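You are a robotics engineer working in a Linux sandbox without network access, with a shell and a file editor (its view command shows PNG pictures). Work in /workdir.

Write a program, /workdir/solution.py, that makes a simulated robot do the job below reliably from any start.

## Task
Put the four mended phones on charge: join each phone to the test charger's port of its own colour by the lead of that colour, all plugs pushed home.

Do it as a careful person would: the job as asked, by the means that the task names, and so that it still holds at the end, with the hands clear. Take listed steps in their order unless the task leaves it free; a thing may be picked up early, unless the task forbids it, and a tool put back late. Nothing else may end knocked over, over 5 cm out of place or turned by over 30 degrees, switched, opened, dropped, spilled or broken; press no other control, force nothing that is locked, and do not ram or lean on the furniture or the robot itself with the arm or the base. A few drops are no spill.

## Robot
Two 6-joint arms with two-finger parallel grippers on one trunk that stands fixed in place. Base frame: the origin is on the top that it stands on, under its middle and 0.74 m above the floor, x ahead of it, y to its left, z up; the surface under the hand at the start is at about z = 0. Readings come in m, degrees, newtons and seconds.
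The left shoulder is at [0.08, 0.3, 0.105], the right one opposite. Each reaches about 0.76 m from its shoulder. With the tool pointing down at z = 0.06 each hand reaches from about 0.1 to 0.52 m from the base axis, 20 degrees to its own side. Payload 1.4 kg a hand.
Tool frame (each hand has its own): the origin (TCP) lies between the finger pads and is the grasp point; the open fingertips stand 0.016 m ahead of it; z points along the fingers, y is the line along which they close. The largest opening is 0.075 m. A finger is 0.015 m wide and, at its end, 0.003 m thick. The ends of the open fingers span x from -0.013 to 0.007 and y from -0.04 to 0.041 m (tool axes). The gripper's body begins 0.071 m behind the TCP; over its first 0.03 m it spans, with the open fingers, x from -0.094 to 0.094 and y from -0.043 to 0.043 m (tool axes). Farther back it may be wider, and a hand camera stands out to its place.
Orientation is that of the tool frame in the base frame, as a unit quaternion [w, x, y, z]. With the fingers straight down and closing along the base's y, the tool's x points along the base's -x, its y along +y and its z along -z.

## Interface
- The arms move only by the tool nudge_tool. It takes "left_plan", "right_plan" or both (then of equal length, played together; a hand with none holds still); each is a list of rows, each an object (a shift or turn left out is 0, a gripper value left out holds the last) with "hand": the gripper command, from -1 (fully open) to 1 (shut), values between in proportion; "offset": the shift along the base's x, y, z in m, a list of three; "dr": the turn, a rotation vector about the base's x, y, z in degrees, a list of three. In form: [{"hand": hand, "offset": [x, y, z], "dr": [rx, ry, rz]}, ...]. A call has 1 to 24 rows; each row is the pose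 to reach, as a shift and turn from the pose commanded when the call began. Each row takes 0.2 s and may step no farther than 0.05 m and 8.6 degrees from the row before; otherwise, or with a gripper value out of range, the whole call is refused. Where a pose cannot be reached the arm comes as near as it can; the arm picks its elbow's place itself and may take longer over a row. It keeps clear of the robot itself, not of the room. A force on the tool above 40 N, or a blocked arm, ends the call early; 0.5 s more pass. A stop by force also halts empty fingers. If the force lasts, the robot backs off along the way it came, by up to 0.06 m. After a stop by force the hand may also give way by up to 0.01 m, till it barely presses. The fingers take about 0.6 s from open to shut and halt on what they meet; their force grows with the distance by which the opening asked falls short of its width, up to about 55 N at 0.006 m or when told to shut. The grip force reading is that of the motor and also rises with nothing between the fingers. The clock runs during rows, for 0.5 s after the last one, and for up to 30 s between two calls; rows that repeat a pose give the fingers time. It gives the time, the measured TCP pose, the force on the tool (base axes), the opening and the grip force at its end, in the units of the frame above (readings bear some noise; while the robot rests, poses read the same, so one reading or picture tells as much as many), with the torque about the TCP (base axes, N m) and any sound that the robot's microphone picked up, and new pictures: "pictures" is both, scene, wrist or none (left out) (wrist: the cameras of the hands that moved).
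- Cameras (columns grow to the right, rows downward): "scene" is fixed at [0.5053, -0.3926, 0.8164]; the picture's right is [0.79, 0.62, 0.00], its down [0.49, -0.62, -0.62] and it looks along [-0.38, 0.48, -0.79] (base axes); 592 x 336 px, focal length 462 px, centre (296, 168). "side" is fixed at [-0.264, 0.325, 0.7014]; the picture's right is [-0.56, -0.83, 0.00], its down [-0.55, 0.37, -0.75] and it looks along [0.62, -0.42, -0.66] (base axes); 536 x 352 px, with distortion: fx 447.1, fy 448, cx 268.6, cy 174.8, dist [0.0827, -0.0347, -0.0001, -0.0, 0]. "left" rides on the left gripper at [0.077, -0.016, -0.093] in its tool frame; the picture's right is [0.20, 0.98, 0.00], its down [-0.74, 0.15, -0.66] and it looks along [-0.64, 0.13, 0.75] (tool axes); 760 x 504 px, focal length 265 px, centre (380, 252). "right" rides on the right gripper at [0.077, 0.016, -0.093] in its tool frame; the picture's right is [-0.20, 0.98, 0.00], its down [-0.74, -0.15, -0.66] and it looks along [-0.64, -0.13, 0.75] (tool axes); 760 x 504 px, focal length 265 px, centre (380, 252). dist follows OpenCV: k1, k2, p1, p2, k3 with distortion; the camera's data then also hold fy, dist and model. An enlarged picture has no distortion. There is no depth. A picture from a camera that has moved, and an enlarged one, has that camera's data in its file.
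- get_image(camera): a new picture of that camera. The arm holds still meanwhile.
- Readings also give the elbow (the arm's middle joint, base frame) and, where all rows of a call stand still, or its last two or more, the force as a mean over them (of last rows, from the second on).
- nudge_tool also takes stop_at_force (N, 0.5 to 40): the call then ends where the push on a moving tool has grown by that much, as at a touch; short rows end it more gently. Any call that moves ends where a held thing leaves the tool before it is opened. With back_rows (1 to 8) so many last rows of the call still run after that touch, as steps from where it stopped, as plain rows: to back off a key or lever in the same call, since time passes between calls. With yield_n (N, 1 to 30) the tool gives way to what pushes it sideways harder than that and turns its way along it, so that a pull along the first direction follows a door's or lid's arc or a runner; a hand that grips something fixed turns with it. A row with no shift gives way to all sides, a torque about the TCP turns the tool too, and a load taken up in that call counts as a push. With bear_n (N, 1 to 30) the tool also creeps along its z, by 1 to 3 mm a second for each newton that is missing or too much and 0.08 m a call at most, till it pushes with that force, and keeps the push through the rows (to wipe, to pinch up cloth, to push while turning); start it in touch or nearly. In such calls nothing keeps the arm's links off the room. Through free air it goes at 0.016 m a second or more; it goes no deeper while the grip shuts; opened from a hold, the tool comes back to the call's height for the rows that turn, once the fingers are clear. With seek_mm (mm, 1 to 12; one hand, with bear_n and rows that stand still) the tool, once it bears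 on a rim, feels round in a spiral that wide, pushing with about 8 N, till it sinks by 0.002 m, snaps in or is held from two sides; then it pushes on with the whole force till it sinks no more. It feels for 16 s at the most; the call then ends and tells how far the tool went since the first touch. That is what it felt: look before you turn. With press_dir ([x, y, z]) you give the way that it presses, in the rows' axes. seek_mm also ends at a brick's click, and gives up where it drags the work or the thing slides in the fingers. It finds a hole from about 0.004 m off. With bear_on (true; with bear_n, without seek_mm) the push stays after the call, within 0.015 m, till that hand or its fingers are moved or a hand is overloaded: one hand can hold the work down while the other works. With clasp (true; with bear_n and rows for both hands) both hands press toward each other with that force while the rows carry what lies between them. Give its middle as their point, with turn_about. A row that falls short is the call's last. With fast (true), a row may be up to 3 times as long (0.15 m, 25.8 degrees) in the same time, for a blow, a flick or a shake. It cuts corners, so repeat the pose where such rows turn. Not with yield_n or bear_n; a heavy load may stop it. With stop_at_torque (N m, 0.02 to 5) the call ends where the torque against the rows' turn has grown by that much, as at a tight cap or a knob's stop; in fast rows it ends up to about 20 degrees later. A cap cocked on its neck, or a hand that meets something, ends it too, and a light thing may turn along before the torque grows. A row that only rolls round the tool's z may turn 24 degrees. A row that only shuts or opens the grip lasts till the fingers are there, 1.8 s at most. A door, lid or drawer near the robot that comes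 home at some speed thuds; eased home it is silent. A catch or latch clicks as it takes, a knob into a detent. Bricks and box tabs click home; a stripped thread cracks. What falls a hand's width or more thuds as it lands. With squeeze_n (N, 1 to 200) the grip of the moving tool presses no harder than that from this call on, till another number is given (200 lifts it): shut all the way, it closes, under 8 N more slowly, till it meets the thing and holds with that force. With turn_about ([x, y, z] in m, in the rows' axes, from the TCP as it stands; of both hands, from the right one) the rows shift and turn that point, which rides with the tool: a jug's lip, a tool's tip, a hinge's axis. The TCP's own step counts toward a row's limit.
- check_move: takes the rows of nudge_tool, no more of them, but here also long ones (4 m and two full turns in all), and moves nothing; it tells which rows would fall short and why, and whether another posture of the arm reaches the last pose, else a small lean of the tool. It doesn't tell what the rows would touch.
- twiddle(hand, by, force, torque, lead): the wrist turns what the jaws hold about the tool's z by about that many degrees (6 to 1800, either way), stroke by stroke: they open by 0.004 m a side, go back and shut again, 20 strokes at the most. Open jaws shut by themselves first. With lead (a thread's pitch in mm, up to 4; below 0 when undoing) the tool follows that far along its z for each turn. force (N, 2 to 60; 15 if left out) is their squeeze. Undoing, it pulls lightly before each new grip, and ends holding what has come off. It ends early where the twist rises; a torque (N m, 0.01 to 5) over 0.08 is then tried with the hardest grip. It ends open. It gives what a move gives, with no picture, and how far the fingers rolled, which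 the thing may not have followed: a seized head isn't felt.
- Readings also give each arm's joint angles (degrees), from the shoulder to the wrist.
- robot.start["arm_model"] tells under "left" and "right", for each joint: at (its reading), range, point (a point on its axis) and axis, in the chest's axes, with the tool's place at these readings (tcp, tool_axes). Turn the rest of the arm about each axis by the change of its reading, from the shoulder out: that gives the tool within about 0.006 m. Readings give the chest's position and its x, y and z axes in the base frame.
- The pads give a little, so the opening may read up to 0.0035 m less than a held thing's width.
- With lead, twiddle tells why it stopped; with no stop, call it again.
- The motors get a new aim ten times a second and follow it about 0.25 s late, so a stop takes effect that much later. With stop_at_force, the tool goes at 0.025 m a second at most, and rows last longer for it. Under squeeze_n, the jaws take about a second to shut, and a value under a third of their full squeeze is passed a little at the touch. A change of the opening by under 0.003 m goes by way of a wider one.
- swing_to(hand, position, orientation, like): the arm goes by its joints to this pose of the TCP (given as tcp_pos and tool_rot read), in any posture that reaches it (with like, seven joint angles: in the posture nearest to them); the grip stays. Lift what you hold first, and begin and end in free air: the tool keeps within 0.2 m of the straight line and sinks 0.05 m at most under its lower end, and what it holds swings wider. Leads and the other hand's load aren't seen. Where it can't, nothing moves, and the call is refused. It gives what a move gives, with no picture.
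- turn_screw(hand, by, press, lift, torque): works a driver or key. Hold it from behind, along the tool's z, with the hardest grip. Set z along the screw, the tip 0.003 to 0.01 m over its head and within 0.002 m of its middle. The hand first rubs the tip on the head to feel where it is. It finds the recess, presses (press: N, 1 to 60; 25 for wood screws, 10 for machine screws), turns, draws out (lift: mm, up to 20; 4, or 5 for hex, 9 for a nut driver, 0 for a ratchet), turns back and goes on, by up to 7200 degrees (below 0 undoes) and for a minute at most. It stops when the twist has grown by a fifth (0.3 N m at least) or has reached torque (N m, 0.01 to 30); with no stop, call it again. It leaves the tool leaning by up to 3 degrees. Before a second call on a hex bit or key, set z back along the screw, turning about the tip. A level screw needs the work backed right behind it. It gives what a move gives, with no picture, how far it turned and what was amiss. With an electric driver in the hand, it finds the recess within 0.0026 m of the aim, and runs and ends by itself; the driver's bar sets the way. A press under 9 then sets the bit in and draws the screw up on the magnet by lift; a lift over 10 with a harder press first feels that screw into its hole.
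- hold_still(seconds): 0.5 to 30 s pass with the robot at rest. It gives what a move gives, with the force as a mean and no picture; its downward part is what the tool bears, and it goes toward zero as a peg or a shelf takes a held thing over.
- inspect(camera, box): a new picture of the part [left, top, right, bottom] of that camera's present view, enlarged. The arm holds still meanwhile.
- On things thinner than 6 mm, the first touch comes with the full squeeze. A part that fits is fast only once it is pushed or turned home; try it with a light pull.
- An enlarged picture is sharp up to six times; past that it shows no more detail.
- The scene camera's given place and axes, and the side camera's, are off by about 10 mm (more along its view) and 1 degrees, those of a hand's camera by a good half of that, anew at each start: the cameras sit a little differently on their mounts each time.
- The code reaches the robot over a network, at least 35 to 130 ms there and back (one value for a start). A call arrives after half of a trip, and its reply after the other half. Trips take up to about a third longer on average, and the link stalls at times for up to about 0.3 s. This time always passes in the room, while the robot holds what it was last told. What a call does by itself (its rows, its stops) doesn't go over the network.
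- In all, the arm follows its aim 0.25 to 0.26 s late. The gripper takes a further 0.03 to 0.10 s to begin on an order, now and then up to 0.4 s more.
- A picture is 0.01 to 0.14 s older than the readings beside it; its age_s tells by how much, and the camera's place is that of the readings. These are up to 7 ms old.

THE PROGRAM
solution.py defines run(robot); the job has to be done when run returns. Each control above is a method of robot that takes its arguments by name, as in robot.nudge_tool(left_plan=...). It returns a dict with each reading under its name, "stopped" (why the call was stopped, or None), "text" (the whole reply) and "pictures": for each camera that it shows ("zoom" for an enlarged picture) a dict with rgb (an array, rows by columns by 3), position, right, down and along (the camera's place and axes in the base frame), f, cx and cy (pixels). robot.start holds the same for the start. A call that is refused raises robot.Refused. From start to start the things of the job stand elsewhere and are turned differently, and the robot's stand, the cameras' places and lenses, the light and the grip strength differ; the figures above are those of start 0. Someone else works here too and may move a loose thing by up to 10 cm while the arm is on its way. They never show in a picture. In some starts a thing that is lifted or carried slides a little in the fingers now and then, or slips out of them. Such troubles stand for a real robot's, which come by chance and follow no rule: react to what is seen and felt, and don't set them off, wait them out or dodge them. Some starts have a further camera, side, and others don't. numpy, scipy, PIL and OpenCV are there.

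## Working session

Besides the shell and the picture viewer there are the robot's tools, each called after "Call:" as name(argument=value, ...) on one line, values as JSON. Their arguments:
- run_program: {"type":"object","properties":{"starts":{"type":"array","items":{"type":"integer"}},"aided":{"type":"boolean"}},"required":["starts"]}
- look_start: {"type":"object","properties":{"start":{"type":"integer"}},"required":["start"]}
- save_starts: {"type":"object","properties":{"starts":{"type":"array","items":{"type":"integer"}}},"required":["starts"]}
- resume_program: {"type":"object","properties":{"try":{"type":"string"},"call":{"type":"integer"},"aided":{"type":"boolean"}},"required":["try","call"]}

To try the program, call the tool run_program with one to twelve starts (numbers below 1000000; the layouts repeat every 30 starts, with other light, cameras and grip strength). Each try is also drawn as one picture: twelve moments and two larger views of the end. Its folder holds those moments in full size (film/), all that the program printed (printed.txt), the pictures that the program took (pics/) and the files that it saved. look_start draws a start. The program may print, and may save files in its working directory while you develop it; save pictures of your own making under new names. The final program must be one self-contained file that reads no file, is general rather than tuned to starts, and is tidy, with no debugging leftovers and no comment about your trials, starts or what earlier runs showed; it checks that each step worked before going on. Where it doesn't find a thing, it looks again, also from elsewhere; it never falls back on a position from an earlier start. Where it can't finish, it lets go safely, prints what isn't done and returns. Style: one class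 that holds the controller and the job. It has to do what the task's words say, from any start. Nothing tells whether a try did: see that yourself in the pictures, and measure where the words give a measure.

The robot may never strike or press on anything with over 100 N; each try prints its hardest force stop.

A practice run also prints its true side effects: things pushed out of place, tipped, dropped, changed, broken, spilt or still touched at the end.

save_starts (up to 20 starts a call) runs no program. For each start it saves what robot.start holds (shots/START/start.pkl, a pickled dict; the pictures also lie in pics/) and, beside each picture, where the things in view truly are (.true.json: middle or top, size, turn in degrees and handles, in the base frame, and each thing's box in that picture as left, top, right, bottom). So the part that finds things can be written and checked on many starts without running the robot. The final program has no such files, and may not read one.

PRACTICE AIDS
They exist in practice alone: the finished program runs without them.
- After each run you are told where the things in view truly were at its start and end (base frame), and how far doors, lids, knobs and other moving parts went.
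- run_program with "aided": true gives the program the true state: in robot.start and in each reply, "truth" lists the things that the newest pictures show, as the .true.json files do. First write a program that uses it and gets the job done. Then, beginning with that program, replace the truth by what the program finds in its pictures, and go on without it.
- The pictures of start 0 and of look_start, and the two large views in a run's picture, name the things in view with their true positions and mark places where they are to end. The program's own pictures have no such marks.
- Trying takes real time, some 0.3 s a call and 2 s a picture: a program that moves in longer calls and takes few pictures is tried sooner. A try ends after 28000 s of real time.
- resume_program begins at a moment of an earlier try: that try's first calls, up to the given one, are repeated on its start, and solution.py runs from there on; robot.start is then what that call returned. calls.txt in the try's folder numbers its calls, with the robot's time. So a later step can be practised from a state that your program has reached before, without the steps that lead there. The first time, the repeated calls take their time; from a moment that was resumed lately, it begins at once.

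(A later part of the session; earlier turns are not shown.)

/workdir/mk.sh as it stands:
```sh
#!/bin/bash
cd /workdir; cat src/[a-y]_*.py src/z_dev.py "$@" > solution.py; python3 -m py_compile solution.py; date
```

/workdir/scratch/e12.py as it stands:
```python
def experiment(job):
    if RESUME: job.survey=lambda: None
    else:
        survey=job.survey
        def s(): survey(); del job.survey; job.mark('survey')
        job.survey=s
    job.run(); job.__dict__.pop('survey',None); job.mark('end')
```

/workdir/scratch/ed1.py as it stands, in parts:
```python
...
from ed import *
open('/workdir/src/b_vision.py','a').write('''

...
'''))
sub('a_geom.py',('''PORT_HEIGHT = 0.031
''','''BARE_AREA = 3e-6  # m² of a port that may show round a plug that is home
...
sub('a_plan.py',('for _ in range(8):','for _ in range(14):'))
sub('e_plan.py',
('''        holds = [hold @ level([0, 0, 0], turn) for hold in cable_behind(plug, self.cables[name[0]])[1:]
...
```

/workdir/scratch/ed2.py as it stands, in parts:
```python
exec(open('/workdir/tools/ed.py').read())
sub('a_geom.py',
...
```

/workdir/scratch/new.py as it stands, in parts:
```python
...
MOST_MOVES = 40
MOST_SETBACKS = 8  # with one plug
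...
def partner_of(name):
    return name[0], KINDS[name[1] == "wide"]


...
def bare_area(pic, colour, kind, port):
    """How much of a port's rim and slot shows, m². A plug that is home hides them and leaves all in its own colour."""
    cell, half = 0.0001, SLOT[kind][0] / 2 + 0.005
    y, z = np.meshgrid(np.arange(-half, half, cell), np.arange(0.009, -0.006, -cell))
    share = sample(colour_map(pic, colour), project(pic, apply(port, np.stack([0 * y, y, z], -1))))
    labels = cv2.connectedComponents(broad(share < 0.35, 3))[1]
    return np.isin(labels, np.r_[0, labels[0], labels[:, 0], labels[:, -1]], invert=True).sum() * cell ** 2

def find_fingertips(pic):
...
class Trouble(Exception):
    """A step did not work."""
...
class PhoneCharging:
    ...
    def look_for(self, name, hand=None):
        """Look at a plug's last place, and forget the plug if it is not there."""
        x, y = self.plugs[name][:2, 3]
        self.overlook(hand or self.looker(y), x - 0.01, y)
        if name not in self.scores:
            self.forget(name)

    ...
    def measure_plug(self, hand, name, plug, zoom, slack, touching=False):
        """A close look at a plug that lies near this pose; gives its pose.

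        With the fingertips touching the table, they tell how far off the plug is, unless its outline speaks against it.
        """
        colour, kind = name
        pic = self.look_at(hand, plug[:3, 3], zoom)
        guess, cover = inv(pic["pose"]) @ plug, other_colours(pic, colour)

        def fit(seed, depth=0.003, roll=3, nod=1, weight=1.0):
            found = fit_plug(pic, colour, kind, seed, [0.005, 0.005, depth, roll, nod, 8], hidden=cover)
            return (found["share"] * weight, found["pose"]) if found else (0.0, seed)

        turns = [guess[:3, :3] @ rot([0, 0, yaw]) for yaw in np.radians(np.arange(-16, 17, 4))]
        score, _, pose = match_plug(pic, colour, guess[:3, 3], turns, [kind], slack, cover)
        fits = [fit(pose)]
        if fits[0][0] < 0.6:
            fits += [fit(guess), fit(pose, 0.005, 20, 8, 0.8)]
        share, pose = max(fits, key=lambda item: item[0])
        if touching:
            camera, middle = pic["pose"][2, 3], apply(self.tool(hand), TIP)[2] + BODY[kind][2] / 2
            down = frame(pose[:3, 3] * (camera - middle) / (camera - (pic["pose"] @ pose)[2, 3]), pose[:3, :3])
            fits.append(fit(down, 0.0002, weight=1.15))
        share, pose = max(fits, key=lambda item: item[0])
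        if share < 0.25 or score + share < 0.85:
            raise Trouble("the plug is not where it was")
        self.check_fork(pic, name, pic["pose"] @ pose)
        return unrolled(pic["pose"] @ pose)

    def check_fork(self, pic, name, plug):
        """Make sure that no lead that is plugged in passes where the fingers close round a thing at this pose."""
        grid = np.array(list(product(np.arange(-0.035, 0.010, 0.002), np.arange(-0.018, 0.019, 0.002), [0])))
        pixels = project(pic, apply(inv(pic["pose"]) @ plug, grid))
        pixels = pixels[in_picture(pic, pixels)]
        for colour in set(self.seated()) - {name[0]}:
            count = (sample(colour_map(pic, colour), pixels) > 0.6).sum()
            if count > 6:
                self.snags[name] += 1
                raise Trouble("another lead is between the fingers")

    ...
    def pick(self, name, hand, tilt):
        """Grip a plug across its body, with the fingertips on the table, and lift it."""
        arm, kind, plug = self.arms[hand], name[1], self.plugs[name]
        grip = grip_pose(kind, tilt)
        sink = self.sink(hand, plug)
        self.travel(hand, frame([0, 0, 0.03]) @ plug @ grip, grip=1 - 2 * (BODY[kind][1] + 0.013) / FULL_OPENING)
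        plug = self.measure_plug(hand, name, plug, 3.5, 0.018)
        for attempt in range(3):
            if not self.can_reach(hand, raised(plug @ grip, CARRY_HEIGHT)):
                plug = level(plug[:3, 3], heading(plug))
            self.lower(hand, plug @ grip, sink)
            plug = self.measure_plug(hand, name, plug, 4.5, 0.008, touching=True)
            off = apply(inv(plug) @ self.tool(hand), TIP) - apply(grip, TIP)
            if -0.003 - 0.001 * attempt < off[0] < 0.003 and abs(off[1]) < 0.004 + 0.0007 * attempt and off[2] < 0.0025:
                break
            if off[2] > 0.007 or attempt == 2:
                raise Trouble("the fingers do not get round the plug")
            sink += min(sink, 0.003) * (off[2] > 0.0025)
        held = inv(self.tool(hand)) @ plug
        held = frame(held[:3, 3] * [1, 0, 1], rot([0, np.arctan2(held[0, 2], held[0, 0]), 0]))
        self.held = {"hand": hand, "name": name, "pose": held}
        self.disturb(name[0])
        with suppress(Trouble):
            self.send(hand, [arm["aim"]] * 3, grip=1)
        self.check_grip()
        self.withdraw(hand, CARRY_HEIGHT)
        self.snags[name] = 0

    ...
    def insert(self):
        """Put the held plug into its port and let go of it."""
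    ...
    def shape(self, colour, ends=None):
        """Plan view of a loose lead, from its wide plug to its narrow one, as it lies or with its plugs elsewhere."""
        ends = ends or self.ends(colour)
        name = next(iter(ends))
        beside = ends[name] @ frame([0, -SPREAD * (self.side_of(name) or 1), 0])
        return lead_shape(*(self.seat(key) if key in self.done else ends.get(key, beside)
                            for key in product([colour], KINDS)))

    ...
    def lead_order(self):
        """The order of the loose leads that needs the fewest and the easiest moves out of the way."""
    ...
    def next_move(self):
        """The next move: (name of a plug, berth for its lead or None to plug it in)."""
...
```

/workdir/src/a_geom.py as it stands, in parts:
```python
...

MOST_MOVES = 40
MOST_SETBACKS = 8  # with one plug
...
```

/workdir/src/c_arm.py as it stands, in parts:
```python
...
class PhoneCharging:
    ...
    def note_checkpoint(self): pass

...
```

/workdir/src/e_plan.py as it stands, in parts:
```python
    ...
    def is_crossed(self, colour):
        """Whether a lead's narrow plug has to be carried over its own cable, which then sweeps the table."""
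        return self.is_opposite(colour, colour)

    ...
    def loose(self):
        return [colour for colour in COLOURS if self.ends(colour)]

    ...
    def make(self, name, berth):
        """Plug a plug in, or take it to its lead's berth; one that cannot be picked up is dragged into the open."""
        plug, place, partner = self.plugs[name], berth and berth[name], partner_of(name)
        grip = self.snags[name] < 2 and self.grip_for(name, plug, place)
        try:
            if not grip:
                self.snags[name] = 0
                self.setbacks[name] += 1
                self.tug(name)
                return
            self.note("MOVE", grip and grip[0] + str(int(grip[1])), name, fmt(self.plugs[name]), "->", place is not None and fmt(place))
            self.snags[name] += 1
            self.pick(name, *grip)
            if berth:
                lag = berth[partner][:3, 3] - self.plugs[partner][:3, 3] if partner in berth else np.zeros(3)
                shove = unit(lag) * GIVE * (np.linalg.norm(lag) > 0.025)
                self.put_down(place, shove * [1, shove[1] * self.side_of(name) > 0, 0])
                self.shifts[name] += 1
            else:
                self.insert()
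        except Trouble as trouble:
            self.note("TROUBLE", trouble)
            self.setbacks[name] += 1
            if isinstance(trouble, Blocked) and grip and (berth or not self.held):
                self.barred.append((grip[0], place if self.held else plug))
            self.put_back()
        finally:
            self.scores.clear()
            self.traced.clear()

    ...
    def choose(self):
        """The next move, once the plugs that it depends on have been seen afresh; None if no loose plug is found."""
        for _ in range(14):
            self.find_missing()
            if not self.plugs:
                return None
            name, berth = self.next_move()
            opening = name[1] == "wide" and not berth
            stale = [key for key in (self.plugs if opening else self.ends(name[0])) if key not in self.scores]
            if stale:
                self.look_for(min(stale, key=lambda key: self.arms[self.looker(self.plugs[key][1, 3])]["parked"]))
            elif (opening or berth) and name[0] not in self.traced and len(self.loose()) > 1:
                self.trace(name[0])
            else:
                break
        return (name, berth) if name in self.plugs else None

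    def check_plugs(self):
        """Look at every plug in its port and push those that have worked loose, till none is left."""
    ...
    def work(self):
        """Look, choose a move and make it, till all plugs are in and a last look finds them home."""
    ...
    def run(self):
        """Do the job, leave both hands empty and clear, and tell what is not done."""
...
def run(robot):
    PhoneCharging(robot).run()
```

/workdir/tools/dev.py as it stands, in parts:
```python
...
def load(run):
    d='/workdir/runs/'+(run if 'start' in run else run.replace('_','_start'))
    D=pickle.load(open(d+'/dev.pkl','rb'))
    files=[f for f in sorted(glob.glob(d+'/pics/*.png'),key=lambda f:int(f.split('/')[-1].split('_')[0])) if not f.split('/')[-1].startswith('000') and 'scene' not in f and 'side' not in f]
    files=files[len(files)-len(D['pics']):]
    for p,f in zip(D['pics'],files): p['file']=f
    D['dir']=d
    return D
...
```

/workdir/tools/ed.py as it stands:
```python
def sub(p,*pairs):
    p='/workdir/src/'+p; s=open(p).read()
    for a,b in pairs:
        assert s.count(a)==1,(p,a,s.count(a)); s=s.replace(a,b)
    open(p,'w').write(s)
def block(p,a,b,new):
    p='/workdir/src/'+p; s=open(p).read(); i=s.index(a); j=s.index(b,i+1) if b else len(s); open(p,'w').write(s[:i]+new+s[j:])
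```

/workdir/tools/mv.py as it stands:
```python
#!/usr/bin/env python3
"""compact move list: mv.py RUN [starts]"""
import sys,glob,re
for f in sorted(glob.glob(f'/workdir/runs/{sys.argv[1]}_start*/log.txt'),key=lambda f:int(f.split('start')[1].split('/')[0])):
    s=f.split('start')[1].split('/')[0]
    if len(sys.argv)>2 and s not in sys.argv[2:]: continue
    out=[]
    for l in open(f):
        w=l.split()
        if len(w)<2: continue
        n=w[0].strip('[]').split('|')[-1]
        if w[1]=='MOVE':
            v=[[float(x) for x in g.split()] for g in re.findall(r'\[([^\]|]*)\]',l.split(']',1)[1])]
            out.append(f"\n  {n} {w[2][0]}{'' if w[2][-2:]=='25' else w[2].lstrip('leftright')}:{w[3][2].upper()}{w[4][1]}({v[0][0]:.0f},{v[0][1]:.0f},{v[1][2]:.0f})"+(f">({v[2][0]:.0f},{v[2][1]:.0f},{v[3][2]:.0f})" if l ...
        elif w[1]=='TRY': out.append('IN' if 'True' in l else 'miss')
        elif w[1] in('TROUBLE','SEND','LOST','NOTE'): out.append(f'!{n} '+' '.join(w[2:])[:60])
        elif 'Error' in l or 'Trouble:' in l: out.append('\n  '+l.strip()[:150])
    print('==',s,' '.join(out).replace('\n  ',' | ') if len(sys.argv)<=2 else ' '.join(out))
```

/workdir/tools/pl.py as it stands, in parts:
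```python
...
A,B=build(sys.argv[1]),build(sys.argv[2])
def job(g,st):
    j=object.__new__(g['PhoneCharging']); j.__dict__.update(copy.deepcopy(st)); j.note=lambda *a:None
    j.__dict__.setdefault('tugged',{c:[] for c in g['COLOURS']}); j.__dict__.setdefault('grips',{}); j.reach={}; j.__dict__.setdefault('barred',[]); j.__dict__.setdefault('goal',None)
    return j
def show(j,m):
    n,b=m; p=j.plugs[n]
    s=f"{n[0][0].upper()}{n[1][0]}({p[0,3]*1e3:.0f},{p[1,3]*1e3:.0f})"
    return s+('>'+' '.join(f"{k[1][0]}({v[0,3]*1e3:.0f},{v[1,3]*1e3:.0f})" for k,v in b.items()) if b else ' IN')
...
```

```bash
cd /workdir && head -40 scratch/pl.txt | cut -c1-150; wc -l scratch/pl.txt
```

```text
587 states
027_start56 m1@56 yrgb: Gn(330,-75)>w(231,44) n(233,-28)  ==>  Gw(286,66)>w(211,61) n(212,-10)

real	11m28.734s
user	22m20.629s
sys	0m0.286s
6 scratch/pl.txt
```

```bash
cd /workdir && cat > scratch/b1.py <<'E'
import sys; sys.argv=['','scratch/final_b.py','scratch/new.py']+sys.argv[1:]
src=open('tools/pl.py').read().split('def one')[0]; exec(src)
globals().update({k:B[k] for k in ('cdist','gap')})
for a in sys.argv[3:]:
    r,k=a.split(':'); n,st=pickle.load(open(f'runs/{r}/dev.pkl','rb'))['marks'][k]
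    j=job(B,st); order=j.lead_order(); print(a,order,{k[0][0]+k[1][0]:(round(v[0,3]*1e3),round(v[1,3]*1e3)) for k,v in j.plugs.items()},[(u[0],l[0]) for u,l,p in j.crossings])
    log=[]; rb=j.rate_berth
    def rate(colour,berth,*x):
        c=rb(colour,berth,*x); log.append((round(c,1),colour[0],[(round(v[0,3]*1e3),round(v[1,3]*1e3)) for v in berth.values()],[round(cdist(j.shape(colour,berth),j.shape(o)).min()*1e3) for o in order if o!=colour])); return c
    j.rate_berth=rate; print(' ',show(j,j.next_move()))
    for l in sorted(log)[:7]: print('   ',l)
E
python3 scratch/b1.py 042_start190:m3 032_start100:m3 2>&1 | cut -c1-200; grep -n "PLAN\|costs\|crossings" runs/042_start190/log.txt | sed -n 14,22p | cut -c1-200
```

```text
042_start190:m3 ('yellow', 'red', 'green', 'blue') {'gn': (300, -101), 'gw': (209, -27), 'bn': (256, -212), 'bw': (229, -156), 'rn': (290, 247), 'rw': (310, 180), 'yw': (271, -56), 'yn': (324, 38)} []
  Gn(300,-101)>w(210,-117) n(210,-189)
    (np.float64(5.1), 'g', [(210, -117), (210, -189)], [77, 272, 2])
    (np.float64(6.0), 'g', [(209, -27), (210, -99)], [4, 182, 57])
    (np.float64(6.2), 'g', [(209, -9), (209, -81)], [0, 164, 75])
    (np.float64(6.2), 'g', [(209, 27), (209, -45)], [2, 128, 111])
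    (np.float64(6.4), 'g', [(209, 9), (209, -63)], [2, 146, 93])
    (np.float64(6.4), 'g', [(209, 45), (209, -27)], [4, 110, 129])
    (np.float64(6.4), 'g', [(209, 63), (209, -9)], [1, 92, 147])
032_start100:m3 ('yellow', 'red', 'green', 'blue') {'gn': (224, -206), 'gw': (312, -46), 'yw': (270, -55), 'yn': (325, 36), 'bn': (249, -215), 'bw': (224, -157), 'rn': (291, 248), 'rw': (311, 178)} []
  Gw(312,-46)>w(206,-115) n(204,-187)
    (np.float64(5.1), 'g', [(206, -115), (204, -187)], [78, 268, 3])
    (np.float64(6.7), 'g', [(226, -116), (224, -188)], [72, 269, 2])
    (np.float64(6.9), 'g', [(207, -25), (206, -97)], [3, 178, 60])
    (np.float64(7.0), 'g', [(207, -43), (206, -115)], [12, 196, 42])
    (np.float64(7.0), 'g', [(208, 29), (207, -43)], [2, 124, 114])
    (np.float64(7.0), 'g', [(228, 64), (227, -8)], [3, 89, 150])
    (np.float64(7.1), 'g', [(208, 47), (207, -25)], [3, 107, 132])
79:[105|65] PLAN ('yellow', 'red', 'green', 'blue') ['green', 'yellow'] []
90:[130|78]    crossings []
98:[130|78] PLAN ('yellow', 'red', 'green', 'blue') ['green'] ['green']
99:[130|78]   costs [(np.float64(6.2), ('green', 'wide'))]
100:[134|80]    crossings [('green', 'yellow', [180.0, -18.0])]
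107:[134|80] PLAN ('yellow', 'red', 'green', 'blue') ['green'] ['green']
108:[134|80]   costs [(np.float64(6.2), ('green', 'wide'))]
119:[160|93]    crossings [('green', 'yellow', [210.0, -31.0])]
127:[160|93] PLAN ('yellow', 'red', 'green', 'blue') ['green'] ['green']
```

```bash
cd /workdir && sed -i 's/round(c,1)/float(round(c,1))/; s/\[:7\]/[:4]/' scratch/b1.py && python3 scratch/b1.py 042_start190:m2 042_start190:m4 042_start190:m5 2>&1 | cut -c1-200; sed -n 90,98p runs/042_start190/log.txt | cut -c1-150; sed -n 119,130p runs/042_start190/log.txt | cut -c1-150
```

```text
042_start190:m2 ('yellow', 'red', 'green', 'blue') {'gn': (311, -111), 'gw': (328, -49), 'bn': (255, -216), 'bw': (227, -156), 'rn': (290, 247), 'rw': (310, 182), 'yw': (268, -48), 'yn': (374, 71)} []
  Gn(311,-111)>w(210,-117) n(210,-189)
    (4.6, 'g', [(210, -117), (210, -189)], [71, 272, 1])
    (6.4, 'g', [(209, -27), (210, -99)], [2, 183, 57])
    (6.4, 'g', [(229, -9), (229, -81)], [5, 165, 75])
    (6.6, 'g', [(209, -9), (209, -81)], [2, 165, 75])
042_start190:m4 ('yellow', 'red', 'green', 'blue') {'gn': (241, -91), 'gw': (209, 9), 'bn': (255, -211), 'bw': (229, -154), 'rn': (290, 247), 'rw': (307, 179), 'yw': (268, -56), 'yn': (324, 37)} []
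  Yw(268,-56) IN
042_start190:m5 ('yellow', 'red', 'green', 'blue') {'gn': (209, -45), 'gw': (206, 9), 'bn': (251, -211), 'bw': (225, -154), 'rn': (290, 247), 'rw': (306, 181), 'yw': (268, -55), 'yn': (323, 38)} []
  Yw(268,-55) IN
[130|78]    crossings []
[130|78]    sees ('red', 'wide') 0.78 [310.26 180.17   4.82] [-0.  0. 18.]
[130|78]    sees ('green', 'narrow') 0.8 [ 300.44 -101.26    4.29] [ -0.  -0. -18.]
[130|78]    sees ('green', 'wide') 0.78 [318.42 -44.43   3.96] [  0.  -0. -27.]
[130|78]    sees ('yellow', 'wide') 0.83 [270.66 -55.77   4.67] [ -0.  -0. -18.]
[130|78]    sees ('yellow', 'narrow') 0.78 [324.23  37.59   4.58] [0. 0. 0.]
[130|78]    sees ('blue', 'wide') 0.82 [ 228.91 -155.53    4.03] [0. 0. 0.]
[130|78]    sees ('blue', 'narrow') 0.77 [ 255.73 -211.96    3.89] [-0. -0.  9.]
[130|78] PLAN ('yellow', 'red', 'green', 'blue') ['green'] ['green']
[160|93]    crossings [('green', 'yellow', [210.0, -31.0])]
[160|93]    sees ('red', 'wide') 0.77 [307.3  178.58   6.8 ] [ 0.  0. 18.]
[160|93]    sees ('green', 'wide') 0.8 [216.55 -27.78   4.23] [-0.  0.  9.]
[160|93]    sees ('green', 'narrow') 0.77 [244.54 -90.83   4.22] [-0.  0.  9.]
[160|93]    sees ('yellow', 'wide') 0.79 [271.88 -55.06   4.32] [  0.  -0. -18.]
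[160|93]    sees ('yellow', 'narrow') 0.65 [324.24  37.3    4.  ] [0. 0. 0.]
[160|93]    sees ('blue', 'wide') 0.79 [ 228.8  -154.48    4.13] [0. 0. 0.]
[160|93]    sees ('blue', 'narrow') 0.73 [ 255.27 -210.88    4.39] [-0.  0.  9.]
[160|93] PLAN ('yellow', 'red', 'green', 'blue') ['green'] ['green']
[160|93]   costs [(np.float64(6.0), ('green', 'wide'))]
[163|95]    crossings [('green', 'yellow', [210.0, -31.0]), ('green', 'yellow', [205.0, -30.0])]
[163|95]    sees ('green', 'narrow') 0.8 [240.95 -91.32   4.39] [-0.  0.  9.]
```

```bash
cd /workdir && python3 - <<'E'
exec(open('tools/ed.py').read())
sub('e_plan.py',
("""                self.insert()
        except""","""                self.insert()
                self.shifts.clear()
        except"""),
("""            elif (opening or berth) and name[0] not in self.traced and len(self.loose()) > 1:
""","""            elif (opening or berth or self.is_crossed(name[0])) and name[0] not in self.traced and self.loose()[1:]:
"""))
sub('a_geom.py',("MOST_MOVES = 40","MOST_MOVES = 50"))
E
sed -n '/def check_plugs/,$p' src/e_plan.py; grep -n "self.shifts = " src/c_arm.py
```

```text
    def check_plugs(self):
        """Look at every plug in its port and push those that have worked loose, till none is left."""
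        for _ in range(4):
            names = sorted(self.done, key=lambda name: -self.ports[name][1, 3])
            loose = [name for name in names if self.is_loose(name)]
            if not loose:
                return
            for name in loose:
                with suppress(Trouble):
                    self.push_again(name)
        self.done -= {name for name in loose if self.is_loose(name)}

    def work(self):
        """Look, choose a move and make it, till all plugs are in and a last look finds them home."""
        for _ in range(MOST_MOVES):
            if len(self.done) == len(self.ports):
                self.check_plugs()
                if len(self.done) == len(self.ports):
                    return
            move = self.choose()
            if move is None:
                raise Trouble("no loose plug can be found")
            if self.setbacks[move[0]] > MOST_SETBACKS:
                raise Trouble("too many attempts have failed")
            self.goal = self.lead_order()[0]
            self.make(*move)
            self.note_checkpoint()
            for name in (move[0], partner_of(move[0])):
                if name in self.plugs and name not in self.scores:
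                    self.look_for(name)

    def run(self):
        """Do the job, leave both hands empty and clear, and tell what is not done."""
        try:
            self.survey()
            self.work()
        except (Trouble, self.robot.Refused) as trouble:
            print(f"Stopped: {trouble}.")
        finally:
            self.put_back()
            for hand, arm in self.arms.items():
                if not arm["parked"]:
                    with suppress(Trouble):
                        self.park(hand)
        missing = [f"{kind} {colour}" for colour, kind in product(COLOURS, KINDS) if (colour, kind) not in self.done]
        print("Not plugged in: " + ", ".join(missing) + "." if missing else "All four phones are on charge.")


def run(robot):
    PhoneCharging(robot).run()
52:        self.shifts = Counter()
```

```bash
cd /workdir && python3 - <<'E'
exec(open('tools/ed.py').read())
block('e_plan.py','    def work(self):','    def run(self):','''    def work(self):
        """Look, choose a move and make it, till none is left to try and a last look finds that no plug has come out."""
        for _ in range(MOST_MOVES):
            move, seated = self.choose(), len(self.done)
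            if move is None or self.setbacks[move[0]] > MOST_SETBACKS:
                self.check_plugs()
                if len(self.done) == seated:
                    return
                self.searched = False
                continue
            self.goal = self.lead_order()[0]
            self.make(*move)
            self.note_checkpoint()
            for name in (move[0], partner_of(move[0])):
                if name in self.plugs and name not in self.scores:
                    self.look_for(name)
        raise Trouble("too many moves were needed")

''')
sub('c_arm.py',("        self.shifts = Counter()\n","        self.shifts = Counter()  # how often a plug was laid aside since the last one went in\n"))
sub('b_vision.py',("* cell ** 2\n","* cell ** 2\n"))
E
tail -c 300 src/b_vision.py | cat -A | tail -4; grep -n -B3 "^def find_fingertips" src/*.py; python3 fin.py scratch/new.py; ./mk.sh scratch/e12.py
```

```text
ange(0.009, -0.006, -cell))$
    share = sample(colour_map(pic, colour), project(pic, apply(port, np.stack([0 * y, y, z], -1))))$
    labels = cv2.connectedComponents(broad(share < 0.35, 3))[1]$
    return np.isin(labels, np.r_[0, labels[0], labels[:, 0], labels[:, -1]], invert=True).sum() * cell ** 2$
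src/c_arm.py-1-
src/c_arm.py:2:def find_fingertips(pic):
1786 lines
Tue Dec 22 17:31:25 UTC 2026
```

Call:
run_program(starts=[190,220,236,266,210,212,215,222])

```text
start 190: the program ran to its end; ended at 664 s after 332 calls; force stops 0; side effects: none; picture: runs/043_start190/film.png
truly, at the start (base frame, m): green lead middle [0.257, -0.038, 0.004]; wide green plug middle [0.342, -0.051, 0.004], turned -124.0 degrees; narrow green plug middle [0.324, -0.108, 0.004], turned -116.0 degrees; red lead middle [0.23, 0.187, 0.002]; wide red plug middle [0.324, 0.182, 0.004], turned -70.0 degrees; narrow red plug middle [0.299, 0.249, 0.004], turned -70.0 degrees; blue lead middle [0.285, -0.163, 0.002]; wide blue plug middle [0.379, -0.159, 0.004], turned -110.0 degrees; narrow blue plug middle [0.355, -0.226, 0.004], turned -110.0 degrees; yellow lead middle [0.301, 0.03, 0.004]; wide yellow plug middle [0.386, 0.0, 0.005], turned -87.0 degrees; narrow yellow plug middle [0.389, 0.07, 0.004], turned -86.0 degrees; large camera middle [0.415, -0.359, 0.016], turned -86.0 degrees; small camera middle [0.339, -0.359, 0.016], turned -90.0 degrees; green phone middle [0.509, 0.225, 0.031], turned -90.0 degrees; logic board middle [0.415, -0.415, 0.015], turned -86.0 degrees
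truly, at the end (base frame, m): green lead middle [0.357, 0.132, 0.025]; wide green plug middle [0.423, 0.028, 0.031], turned -90.0 degrees; narrow green plug middle [0.423, 0.225, 0.031], turned -90.0 degrees; red lead middle [0.339, 0.103, 0.016]; wide red plug middle [0.423, 0.064, 0.031], turned -90.0 degrees; narrow red plug middle [0.423, 0.137, 0.031], turned -90.0 degrees; blue lead middle [0.337, -0.078, 0.021]; wide blue plug middle [0.423, -0.044, 0.031], turned -90.0 degrees; narrow blue plug middle [0.423, -0.117, 0.031], turned -90.0 degrees; yellow lead middle [0.361, -0.107, 0.023]; wide yellow plug middle [0.423, -0.008, 0.031], turned -90.0 degrees; narrow yellow plug middle [0.423, -0.205, 0.031], turned -90.0 degrees; large camera middle [0.415, -0.359, 0.016], turned -86.0 degrees; small camera middle [0.339, -0.359, 0.016], turned -90.0 degrees; logic board middle [0.415, -0.415, 0.015], turned -86.0 degrees; selfie camera middle [0.349, -0.415, 0.015], turned -85.0 degrees
All four phones are on charge.

start 220: the program ran to its end; ended at 779 s after 382 calls; force stops 0; side effects: none; picture: runs/043_start220/film.png
truly, at the start (base frame, m): green lead middle [0.257, -0.038, 0.004]; wide green plug middle [0.342, -0.051, 0.004], turned -124.0 degrees; narrow green plug middle [0.324, -0.108, 0.004], turned -116.0 degrees; red lead middle [0.23, 0.187, 0.002]; wide red plug middle [0.324, 0.182, 0.004], turned -70.0 degrees; narrow red plug middle [0.299, 0.249, 0.004], turned -70.0 degrees; blue lead middle [0.285, -0.163, 0.002]; wide blue plug middle [0.379, -0.159, 0.004], turned -110.0 degrees; narrow blue plug middle [0.355, -0.226, 0.004], turned -110.0 degrees; yellow lead middle [0.301, 0.03, 0.004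]; wide yellow plug middle [0.386, 0.0, 0.005], turned -87.0 degrees; narrow yellow plug middle [0.389, 0.07, 0.004], turned -86.0 degrees; large camera middle [0.415, -0.359, 0.016], turned -86.0 degrees; small camera middle [0.339, -0.359, 0.016], turned -90.0 degrees; green phone middle [0.509, 0.225, 0.031], turned -90.0 degrees; logic board middle [0.415, -0.415, 0.015], turned -86.0 degrees
truly, at the end (base frame, m): green lead middle [0.365, 0.14, 0.021]; wide green plug middle [0.423, 0.028, 0.031], turned -90.0 degrees; narrow green plug middle [0.423, 0.225, 0.031], turned -90.0 degrees; red lead middle [0.339, 0.102, 0.016]; wide red plug middle [0.423, 0.064, 0.031], turned -90.0 degrees; narrow red plug middle [0.423, 0.137, 0.031], turned -90.0 degrees; blue lead middle [0.339, -0.072, 0.017]; wide blue plug middle [0.423, -0.044, 0.031], turned -90.0 degrees; narrow blue plug middle [0.423, -0.117, 0.031], turned -90.0 degrees; yellow lead middle [0.362, -0.107, 0.023]; wide yellow plug middle [0.423, -0.008, 0.031], turned -90.0 degrees; narrow yellow plug middle [0.423, -0.205, 0.031], turned -90.0 degrees; large camera middle [0.415, -0.359, 0.016], turned -86.0 degrees; small camera middle [0.339, -0.359, 0.016], turned -90.0 degrees; logic board middle [0.415, -0.415, 0.015], turned -86.0 degrees; selfie camera middle [0.349, -0.415, 0.015], turned -85.0 degrees
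All four phones are on charge.

start 236: the program ran to its end; ended at 850 s after 419 calls; force stops 0; side effects: none; picture: runs/043_start236/film.png
truly, at the start (base frame, m): green lead middle [0.272, -0.011, 0.004]; wide green plug middle [0.366, -0.011, 0.005], turned -112.0 degrees; narrow green plug middle [0.338, -0.078, 0.004], turned -112.0 degrees; red lead middle [0.232, 0.235, 0.002]; wide red plug middle [0.318, 0.195, 0.004], turned -92.0 degrees; narrow red plug middle [0.32, 0.267, 0.004], turned -92.0 degrees; blue lead middle [0.178, -0.126, 0.002]; wide blue plug middle [0.273, -0.118, 0.004], turned -108.0 degrees; narrow blue plug middle [0.251, -0.187, 0.004], turned -108.0 degrees; yellow lead middle [0.277, 0.051, 0.003]; wide yellow plug middle [0.37, 0.064, 0.004], turned -61.0 degrees; narrow yellow plug middle [0.334, 0.125, 0.004], turned -60.0 degrees; large camera middle [0.415, -0.359, 0.016], turned -86.0 degrees; small camera middle [0.339, -0.359, 0.016], turned -90.0 degrees; green phone middle [0.509, 0.225, 0.031], turned -90.0 degrees; logic board middle [0.415, -0.415, 0.015], turned -86.0 degrees
truly, at the end (base frame, m): green lead middle [0.358, 0.131, 0.026]; wide green plug middle [0.423, 0.028, 0.031], turned -90.0 degrees; narrow green plug middle [0.423, 0.225, 0.031], turned -90.0 degrees; red lead middle [0.339, 0.104, 0.016]; wide red plug middle [0.423, 0.064, 0.031], turned -90.0 degrees; narrow red plug middle [0.423, 0.137, 0.031], turned -90.0 degrees; blue lead middle [0.339, -0.073, 0.018]; wide blue plug middle [0.423, -0.044, 0.031], turned -90.0 degrees; narrow blue plug middle [0.423, -0.117, 0.031], turned -90.0 degrees; yellow lead middle [0.365, -0.119, 0.018]; wide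 yellow plug middle [0.423, -0.008, 0.031], turned -90.0 degrees; narrow yellow plug middle [0.423, -0.205, 0.031], turned -90.0 degrees; small camera middle [0.339, -0.359, 0.016], turned -90.0 degrees; large camera middle [0.415, -0.359, 0.016], turned -86.0 degrees; selfie camera middle [0.349, -0.415, 0.015], turned -85.0 degrees; logic board middle [0.415, -0.415, 0.015], turned -86.0 degrees
All four phones are on charge.

start 266: the program ran to its end; ended at 873 s after 442 calls; force stops 0; side effects: none; picture: runs/043_start266/film.png
truly, at the start (base frame, m): green lead middle [0.272, -0.011, 0.004]; wide green plug middle [0.366, -0.011, 0.005], turned -112.0 degrees; narrow green plug middle [0.338, -0.078, 0.004], turned -112.0 degrees; red lead middle [0.232, 0.235, 0.002]; wide red plug middle [0.318, 0.195, 0.004], turned -92.0 degrees; narrow red plug middle [0.32, 0.267, 0.004], turned -92.0 degrees; blue lead middle [0.178, -0.126, 0.002]; wide blue plug middle [0.273, -0.118, 0.004], turned -108.0 degrees; narrow blue plug middle [0.251, -0.187, 0.004], turned -108.0 degrees; yellow lead middle [0.277, 0.051, 0.003]; wide yellow plug middle [0.37, 0.064, 0.004], turned -61.0 degrees; narrow yellow plug middle [0.334, 0.125, 0.004], turned -60.0 degrees; large camera middle [0.415, -0.359, 0.016], turned -86.0 degrees; small camera middle [0.339, -0.359, 0.016], turned -90.0 degrees; green phone middle [0.509, 0.225, 0.031], turned -90.0 degrees; logic board middle [0.415, -0.415, 0.015], turned -86.0 degrees
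truly, at the end (base frame, m): green lead middle [0.359, 0.13, 0.025]; wide green plug middle [0.423, 0.028, 0.031], turned -90.0 degrees; narrow green plug middle [0.423, 0.225, 0.031], turned -90.0 degrees; red lead middle [0.339, 0.103, 0.015]; wide red plug middle [0.423, 0.064, 0.031], turned -90.0 degrees; narrow red plug middle [0.423, 0.137, 0.031], turned -90.0 degrees; blue lead middle [0.339, -0.072, 0.017]; wide blue plug middle [0.423, -0.044, 0.031], turned -90.0 degrees; narrow blue plug middle [0.423, -0.117, 0.031], turned -90.0 degrees; yellow lead middle [0.36, -0.11, 0.024]; wide yellow plug middle [0.423, -0.008, 0.031], turned -90.0 degrees; narrow yellow plug middle [0.423, -0.205, 0.031], turned -90.0 degrees; small camera middle [0.339, -0.359, 0.016], turned -90.0 degrees; large camera middle [0.415, -0.359, 0.016], turned -86.0 degrees; selfie camera middle [0.349, -0.415, 0.015], turned -85.0 degrees; logic board middle [0.415, -0.415, 0.015], turned -86.0 degrees
All four phones are on charge.

start 210: the program ran to its end; ended at 606 s after 297 calls; force stops 0; side effects: none; picture: runs/043_start210/film.png
truly, at the start (base frame, m): green lead middle [0.271, -0.092, 0.002]; wide green plug middle [0.36, -0.061, 0.004], turned -93.0 degrees; narrow green plug middle [0.356, -0.133, 0.004], turned -93.0 degrees; red lead middle [0.219, 0.275, 0.002]; wide red plug middle [0.277, 0.201, 0.004], turned -119.0 degrees; narrow red plug middle [0.312, 0.264, 0.004], turned -119.0 degrees; blue lead middle [0.177, -0.024, 0.003]; wide blue plug middle [0.271, -0.019, 0.004], turned -110.0 degrees; narrow blue plug middle [0.248, -0.085, 0.004], turned -109.0 degrees; yellow lead middle [0.194, 0.145, 0.002];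 wide yellow plug middle [0.252, 0.071, 0.004], turned -120.0 degrees; narrow yellow plug middle [0.287, 0.134, 0.004], turned -120.0 degrees; green phone middle [0.459, 0.275, 0.031], turned -90.0 degrees; large camera middle [0.365, -0.309, 0.016], turned -86.0 degrees; logic board middle [0.365, -0.365, 0.015], turned -86.0 degrees; red phone middle [0.459, 0.187, 0.031], turned -90.0 degrees
truly, at the end (base frame, m): green lead middle [0.306, 0.181, 0.025]; wide green plug middle [0.373, 0.078, 0.031], turned -90.0 degrees; narrow green plug middle [0.373, 0.275, 0.031], turned -90.0 degrees; red lead middle [0.289, 0.154, 0.016]; wide red plug middle [0.373, 0.114, 0.031], turned -90.0 degrees; narrow red plug middle [0.373, 0.187, 0.031], turned -90.0 degrees; blue lead middle [0.287, -0.028, 0.019]; wide blue plug middle [0.373, 0.006, 0.031], turned -90.0 degrees; narrow blue plug middle [0.373, -0.067, 0.031], turned -90.0 degrees; yellow lead middle [0.312, -0.058, 0.023]; wide yellow plug middle [0.373, 0.042, 0.031], turned -90.0 degrees; narrow yellow plug middle [0.373, -0.155, 0.031], turned -90.0 degrees; large camera middle [0.365, -0.309, 0.016], turned -86.0 degrees; logic board middle [0.365, -0.365, 0.015], turned -86.0 degrees; small camera middle [0.289, -0.309, 0.016], turned -90.0 degrees; green phone middle [0.459, 0.275, 0.031], turned -90.0 degrees
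All four phones are on charge.

start 212: the program ran to its end; ended at 1628 s after 892 calls; force stops 0; side effects: none; picture: runs/043_start212/film.png
truly, at the start (base frame, m): green lead middle [0.324, -0.101, 0.007]; wide green plug middle [0.394, -0.041, 0.004], turned -71.0 degrees; narrow green plug middle [0.417, -0.109, 0.004], turned -71.0 degrees; red lead middle [0.286, 0.2, 0.004]; wide red plug middle [0.377, 0.184, 0.005], turned -77.0 degrees; narrow red plug middle [0.363, 0.256, 0.004], turned -76.0 degrees; blue lead middle [0.231, -0.11, 0.002]; wide blue plug middle [0.311, -0.06, 0.004], turned -81.0 degrees; narrow blue plug middle [0.323, -0.131, 0.004], turned -81.0 degrees; yellow lead middle [0.265, 0.12, 0.004]; wide yellow plug middle [0.322, 0.041, 0.004], turned -124.0 degrees; narrow yellow plug middle [0.355, 0.106, 0.004], turned -120.0 degrees; large camera middle [0.415, -0.359, 0.016], turned -86.0 degrees; small camera middle [0.339, -0.359, 0.016], turned -90.0 degrees; green phone middle [0.509, 0.225, 0.031], turned -90.0 degrees; logic board middle [0.415, -0.415, 0.015], turned -86.0 degrees
truly, at the end (base frame, m): green lead middle [0.361, 0.129, 0.024]; wide green plug middle [0.423, 0.028, 0.031], turned -90.0 degrees; narrow green plug middle [0.423, 0.225, 0.031], turned -90.0 degrees; red lead middle [0.171, 0.082, 0.004]; wide red plug middle [0.236, 0.027, 0.004], turned -105.0 degrees; narrow red plug middle [0.235, 0.033, 0.012], turned -137.0 degrees; blue lead middle [0.338, -0.081, 0.017]; wide blue plug middle [0.423, -0.044, 0.031], turned -90.0 degrees; narrow blue plug middle [0.423, -0.117, 0.031], turned -90.0 degrees; yellow lead middle [0.115, 0.264, 0.003]; wide yellow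 plug middle [0.118, 0.143, 0.004], turned -157.0 degrees; narrow yellow plug middle [0.233, 0.297, 0.004], turned -91.0 degrees; small camera middle [0.339, -0.359, 0.016], turned -90.0 degrees; large camera middle [0.415, -0.359, 0.016], turned -86.0 degrees; selfie camera middle [0.349, -0.415, 0.015], turned -85.0 degrees; logic board middle [0.415, -0.415, 0.015], turned -86.0 degrees
Not plugged in: wide red, narrow red, wide yellow, narrow yellow.

start 215: the program ran to its end; ended at 727 s after 358 calls; force stops 0; side effects: none; picture: runs/043_start215/film.png
truly, at the start (base frame, m): green lead middle [0.319, -0.069, 0.002]; wide green plug middle [0.393, -0.011, 0.004], turned -74.0 degrees; narrow green plug middle [0.413, -0.08, 0.004], turned -74.0 degrees; red lead middle [0.328, 0.189, 0.002]; wide red plug middle [0.411, 0.144, 0.004], turned -95.0 degrees; narrow red plug middle [0.418, 0.216, 0.004], turned -95.0 degrees; blue lead middle [0.285, -0.284, 0.002]; wide blue plug middle [0.335, -0.207, 0.004], turned -52.0 degrees; narrow blue plug middle [0.379, -0.264, 0.004], turned -52.0 degrees; yellow lead middle [0.26, 0.059, 0.002]; wide yellow plug middle [0.353, 0.074, 0.004], turned -59.0 degrees; narrow yellow plug middle [0.316, 0.135, 0.004], turned -59.0 degrees; large camera middle [0.415, -0.359, 0.016], turned -86.0 degrees; small camera middle [0.339, -0.359, 0.016], turned -90.0 degrees; green phone middle [0.509, 0.225, 0.031], turned -90.0 degrees; logic board middle [0.415, -0.415, 0.015], turned -86.0 degrees
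truly, at the end (base frame, m): green lead middle [0.361, 0.129, 0.025]; wide green plug middle [0.423, 0.028, 0.032], turned -92.0 degrees; narrow green plug middle [0.423, 0.225, 0.031], turned -90.0 degrees; red lead middle [0.323, 0.076, 0.01]; wide red plug middle [0.423, 0.064, 0.031], turned -90.0 degrees; narrow red plug middle [0.389, 0.069, 0.004], turned -111.0 degrees; blue lead middle [0.338, -0.075, 0.016]; wide blue plug middle [0.423, -0.044, 0.031], turned -90.0 degrees; narrow blue plug middle [0.423, -0.117, 0.031], turned -90.0 degrees; yellow lead middle [0.36, -0.108, 0.028]; wide yellow plug middle [0.423, -0.008, 0.031], turned -90.0 degrees; narrow yellow plug middle [0.423, -0.205, 0.031], turned -90.0 degrees; small camera middle [0.339, -0.359, 0.016], turned -90.0 degrees; large camera middle [0.415, -0.359, 0.016], turned -86.0 degrees; selfie camera middle [0.349, -0.415, 0.015], turned -85.0 degrees; logic board middle [0.415, -0.415, 0.015], turned -86.0 degrees
Not plugged in: narrow red.

start 222: the program ran to its end; ended at 880 s after 431 calls; force stops 0; side effects: none; picture: runs/043_start222/film.png
truly, at the start (base frame, m): green lead middle [0.197, -0.03, 0.002]; wide green plug middle [0.262, 0.037, 0.004], turned -67.0 degrees; narrow green plug middle [0.291, -0.029, 0.004], turned -67.0 degrees; red lead middle [0.201, 0.282, 0.002]; wide red plug middle [0.274, 0.222, 0.004], turned -106.0 degrees; narrow red plug middle [0.294, 0.291, 0.004], turned -106.0 degrees; blue lead middle [0.192, -0.164, 0.002]; wide blue plug middle [0.272, -0.113, 0.004], turned -80.0 degrees; narrow blue plug middle [0.284, -0.184, 0.004], turned -80.0 degrees; yellow lead middle [0.256, 0.095, 0.002]; wide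 yellow plug middle [0.332, 0.032, 0.004], turned -101.0 degrees; narrow yellow plug middle [0.345, 0.103, 0.004], turned -101.0 degrees; green phone middle [0.459, 0.275, 0.031], turned -90.0 degrees; large camera middle [0.365, -0.309, 0.016], turned -86.0 degrees; logic board middle [0.365, -0.365, 0.015], turned -86.0 degrees; red phone middle [0.459, 0.187, 0.031], turned -90.0 degrees
truly, at the end (base frame, m): green lead middle [0.317, 0.19, 0.022]; wide green plug middle [0.373, 0.078, 0.031], turned -90.0 degrees; narrow green plug middle [0.373, 0.275, 0.031], turned -90.0 degrees; red lead middle [0.288, 0.152, 0.016]; wide red plug middle [0.373, 0.114, 0.031], turned -90.0 degrees; narrow red plug middle [0.373, 0.187, 0.031], turned -90.0 degrees; blue lead middle [0.287, -0.028, 0.021]; wide blue plug middle [0.373, 0.006, 0.031], turned -90.0 degrees; narrow blue plug middle [0.373, -0.067, 0.031], turned -90.0 degrees; yellow lead middle [0.313, -0.056, 0.023]; wide yellow plug middle [0.373, 0.042, 0.031], turned -90.0 degrees; narrow yellow plug middle [0.373, -0.155, 0.031], turned -90.0 degrees; large camera middle [0.365, -0.309, 0.016], turned -86.0 degrees; logic board middle [0.365, -0.365, 0.015], turned -86.0 degrees; green phone middle [0.459, 0.275, 0.031], turned -90.0 degrees; small camera middle [0.289, -0.309, 0.016], turned -90.0 degrees
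All four phones are on charge.
```

```bash
cd /workdir; python3 tools/mv.py 043 212 215 222 236 266| tr -d '\n' | sed 's/  */ /g; s/==/\n==/g; s/the plug is not where it was/NOTTHERE/g; s/another lead is between the fingers/FORK/g; s/the fingers do not get round the plug/NOTROUND/g' | cut -c1-2000
```

```text
== 212 46 l:Rw(374,188,18)>(288,107,18) 61 r:Yw(321,47,-27)>(246,-26,1) 77 l:Yn(282,107,9)>(224,45,1) !91 NOTROUND 96 l:Yn(282,106,9)>(224,45,1) !107 NOTROUND 112 r:Yw(248,-30,-18)>(225,-9,1) 130 r:Yw(227,-18,-18)>(226,-45,1) 145 lT:Yn(263,104,18)>(202,59,16) 162 l0:Yn(233,22,18)>(238,298,1) !172 None clock: 322.4 180 l:Rn(302,186,18)>(224,45,1) 244 l:Gw(396,-34,18) IN 299 l:Gn(419,-95,-9) IN 355 r:Bw(314,-48,9) IN 408 r:Bn(412,-91,9) IN 459 l0:Yn(224,262,27)>(238,298,1) 504 l0:Yn(234,297,-0)>(239,262,1) 552 l0:Yn(234,263,-9)>(238,298,1) 600 l0:Yn(233,296,-0)>(239,262,1) 645 l0:Yn(234,263,-9)>(238,298,1) 690 l0:Yn(232,296,0)>(239,262,1) 735 l0:Yn(235,264,-9)>(238,298,1) 780 l0:Yn(233,297,0)>(239,262,1) 825 l0:Yn(235,264,-9)>(238,298,1) !870 the cable cannot be got at !874 the cable cannot be got at !878 the cable cannot be got at
== 215 39 l:Yw(344,80,36)>(233,31,1) 57 l:Rw(402,150,-9)>(217,-114,1) 82 l:Gw(386,-5,18) IN 109 l:Gn(405,-67,-9) IN 138 r:Bw(332,-200,36) IN 162 r:Bn(363,-186,-45) IN 185 r:Rn(250,47,27)>(235,-59,1) 200 l:Yw(229,23,0) IN 230 r:Yn(375,88,18) !233 FORK 239 rT:Yn(378,84,18)>(315,45,17) 252 r:Yn(361,44,18) IN 274 l:Rn(228,-60,-0)>(233,31,1) 288 l:Rw(216,-95,-27) IN 319 l:Rn(383,73,-45) !321 FORK 324 lT:Rn(383,77,-27)>(361,79,-27) !334 the cable cannot be got at !336 the cable cannot be got at !338 the cable cannot be got at !340 the cable cannot be got at
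== 222 45 r0:Bn(284,-184,9)>(188,-194,1) 60 r:Gn(285,-29,27)>(186,-50,1) 82 r:Gn(210,-67,-18)>(186,-50,1) 105 r:Gn(211,-68,-18)>(186,-50,1) 126 l:Yw(327,31,-9) IN 151 r:Yn(343,104,-0) IN 177 l12:Rw(264,219,-18)>(301,222,1) 198 l:Rw(301,222,-0) IN 219 l:Rn(295,270,54) IN 246 l:Gw(224,29,-0) IN 273 l:Gn(216,-60,-81) !278 FORK 283 lT:Gn(217,-60,-81)>(212,29,-81) 295 l:Gn(213,-2,-81) !297 FORK 302 lT:Gn(213,-2,-81)>(208,-18,-55) 314 l:Gn(190,-27,-81) !319 FORK 324 lT:Gn(190,-27,-81)>(205,43,-55) 336 l:Gn(205,-8,-72) IN 360 r:Bw(225,-121,-9) IN 384 l:Bn(231,-165,-81) IN
== 236 48 l:Gw(355,-9,-18)>(287,67,-18) 65 l12:Yn(305,125,18)>(226,222,2) 80 l:Yn(230,228,45)>(229,114,2) 95 l12:Yn(232,121,9)>(226,222,2) 110 l12:Yw(262,69,-18)>(228,150,2) 135 r:Gn(304,-44,-18)>(232,6,2) 151 r:Yw(223,151,-0) IN 179 r:Yn(234,188,90) miss IN 216 l:Gw(254,81,0)>(210,78,2) 238 l:Rw(306,192,18) IN 262 l:Rn(318,232,63) IN 290 l:Gw(206,78,-0) IN 319 l:Gn(297,-72,-63) IN 344 r:Bw(265,-116,-18) IN 366 r12:Bn(264,-198,-81)>(235,-102,2) 380 r:Bn(249,-112,-36) IN
== 266 44 l:Gw(356,-8,-18)>(287,69,-18) 61 l12:Yn(309,127,18)>(227,224,1) 76 l12:Yn(228,233,45)>(209,116,1) 91 l12:Yn(212,121,9)>(207,206,1) 106 l12:Yn(207,212,27)>(229,134,1) 125 l:Yw(243,66,-9)>(210,98,1) 141 l12:Yn(218,142,-18)>(314,136,1) 158 l:Yw(248,46,-36) IN 182 r:Yn(323,142,36) IN 210 l:Gw(273,76,9)>(230,80,1) 232 l:Rw(306,197,0) IN 254 l:Rn(320,232,63) IN 280 l:Gw(229,82,9) !286 FORK 294 rT:Gw(231,83,9)>(199,58,9) 308 l:Gw(208,53,18) IN 339 l:Gn(299,-69,-63) IN 365 r:Bw(265,-116,-18) IN 387 r12:Bn(264,-195,-81)>(234,-100,1) 401 r:Bn(252,-111,-36) IN
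```

```bash
cd /workdir && SC=800 python3 tools/ov.py 4 0.85 043_start212:46,61,77,112,145,162,180,244 043_start215:39,57,82,185,200,274,288,319 && sed -n '/\[.*|31[0-9]\]/,$p' runs/043_start215/log.txt | grep -v "crossings\|hover" | tail -22 | cut -c1-130
```

```text
[694|336] MARK m17 336
[696|338]    sees ('red', 'narrow') 0.59 [381.57  74.67   3.76] [  0.  -0. 162.]
[696|338] PLAN ('red',) ['red'] ['red']
[696|338]   costs []
[696|338] TROUBLE the cable cannot be got at
[696|338] MARK m18 338
[698|340]    sees ('red', 'narrow') 0.59 [382.67  74.3    3.97] [  0.  -0. 162.]
[698|340] PLAN ('red',) ['red'] ['red']
[698|340]   costs []
[698|340] TROUBLE the cable cannot be got at
[698|340] MARK m19 340
[700|342]    sees ('red', 'narrow') 0.6 [381.64  73.92   3.97] [  0.  -0. 162.]
[700|342] PLAN ('red',) ['red'] ['red']
[700|342]   costs []
[704|344] BARE ('green', 'narrow') 0.0 True
[707|346] BARE ('red', 'wide') 0.0 True
[709|348] BARE ('green', 'wide') 0.0 True
[711|350] BARE ('yellow', 'wide') 0.1 True
[719|353] BARE ('blue', 'wide') 0.0 True
[722|355] BARE ('blue', 'narrow') 0.0 True
[724|357] BARE ('yellow', 'narrow') 0.0 True
[727|358] MARK end 358
```

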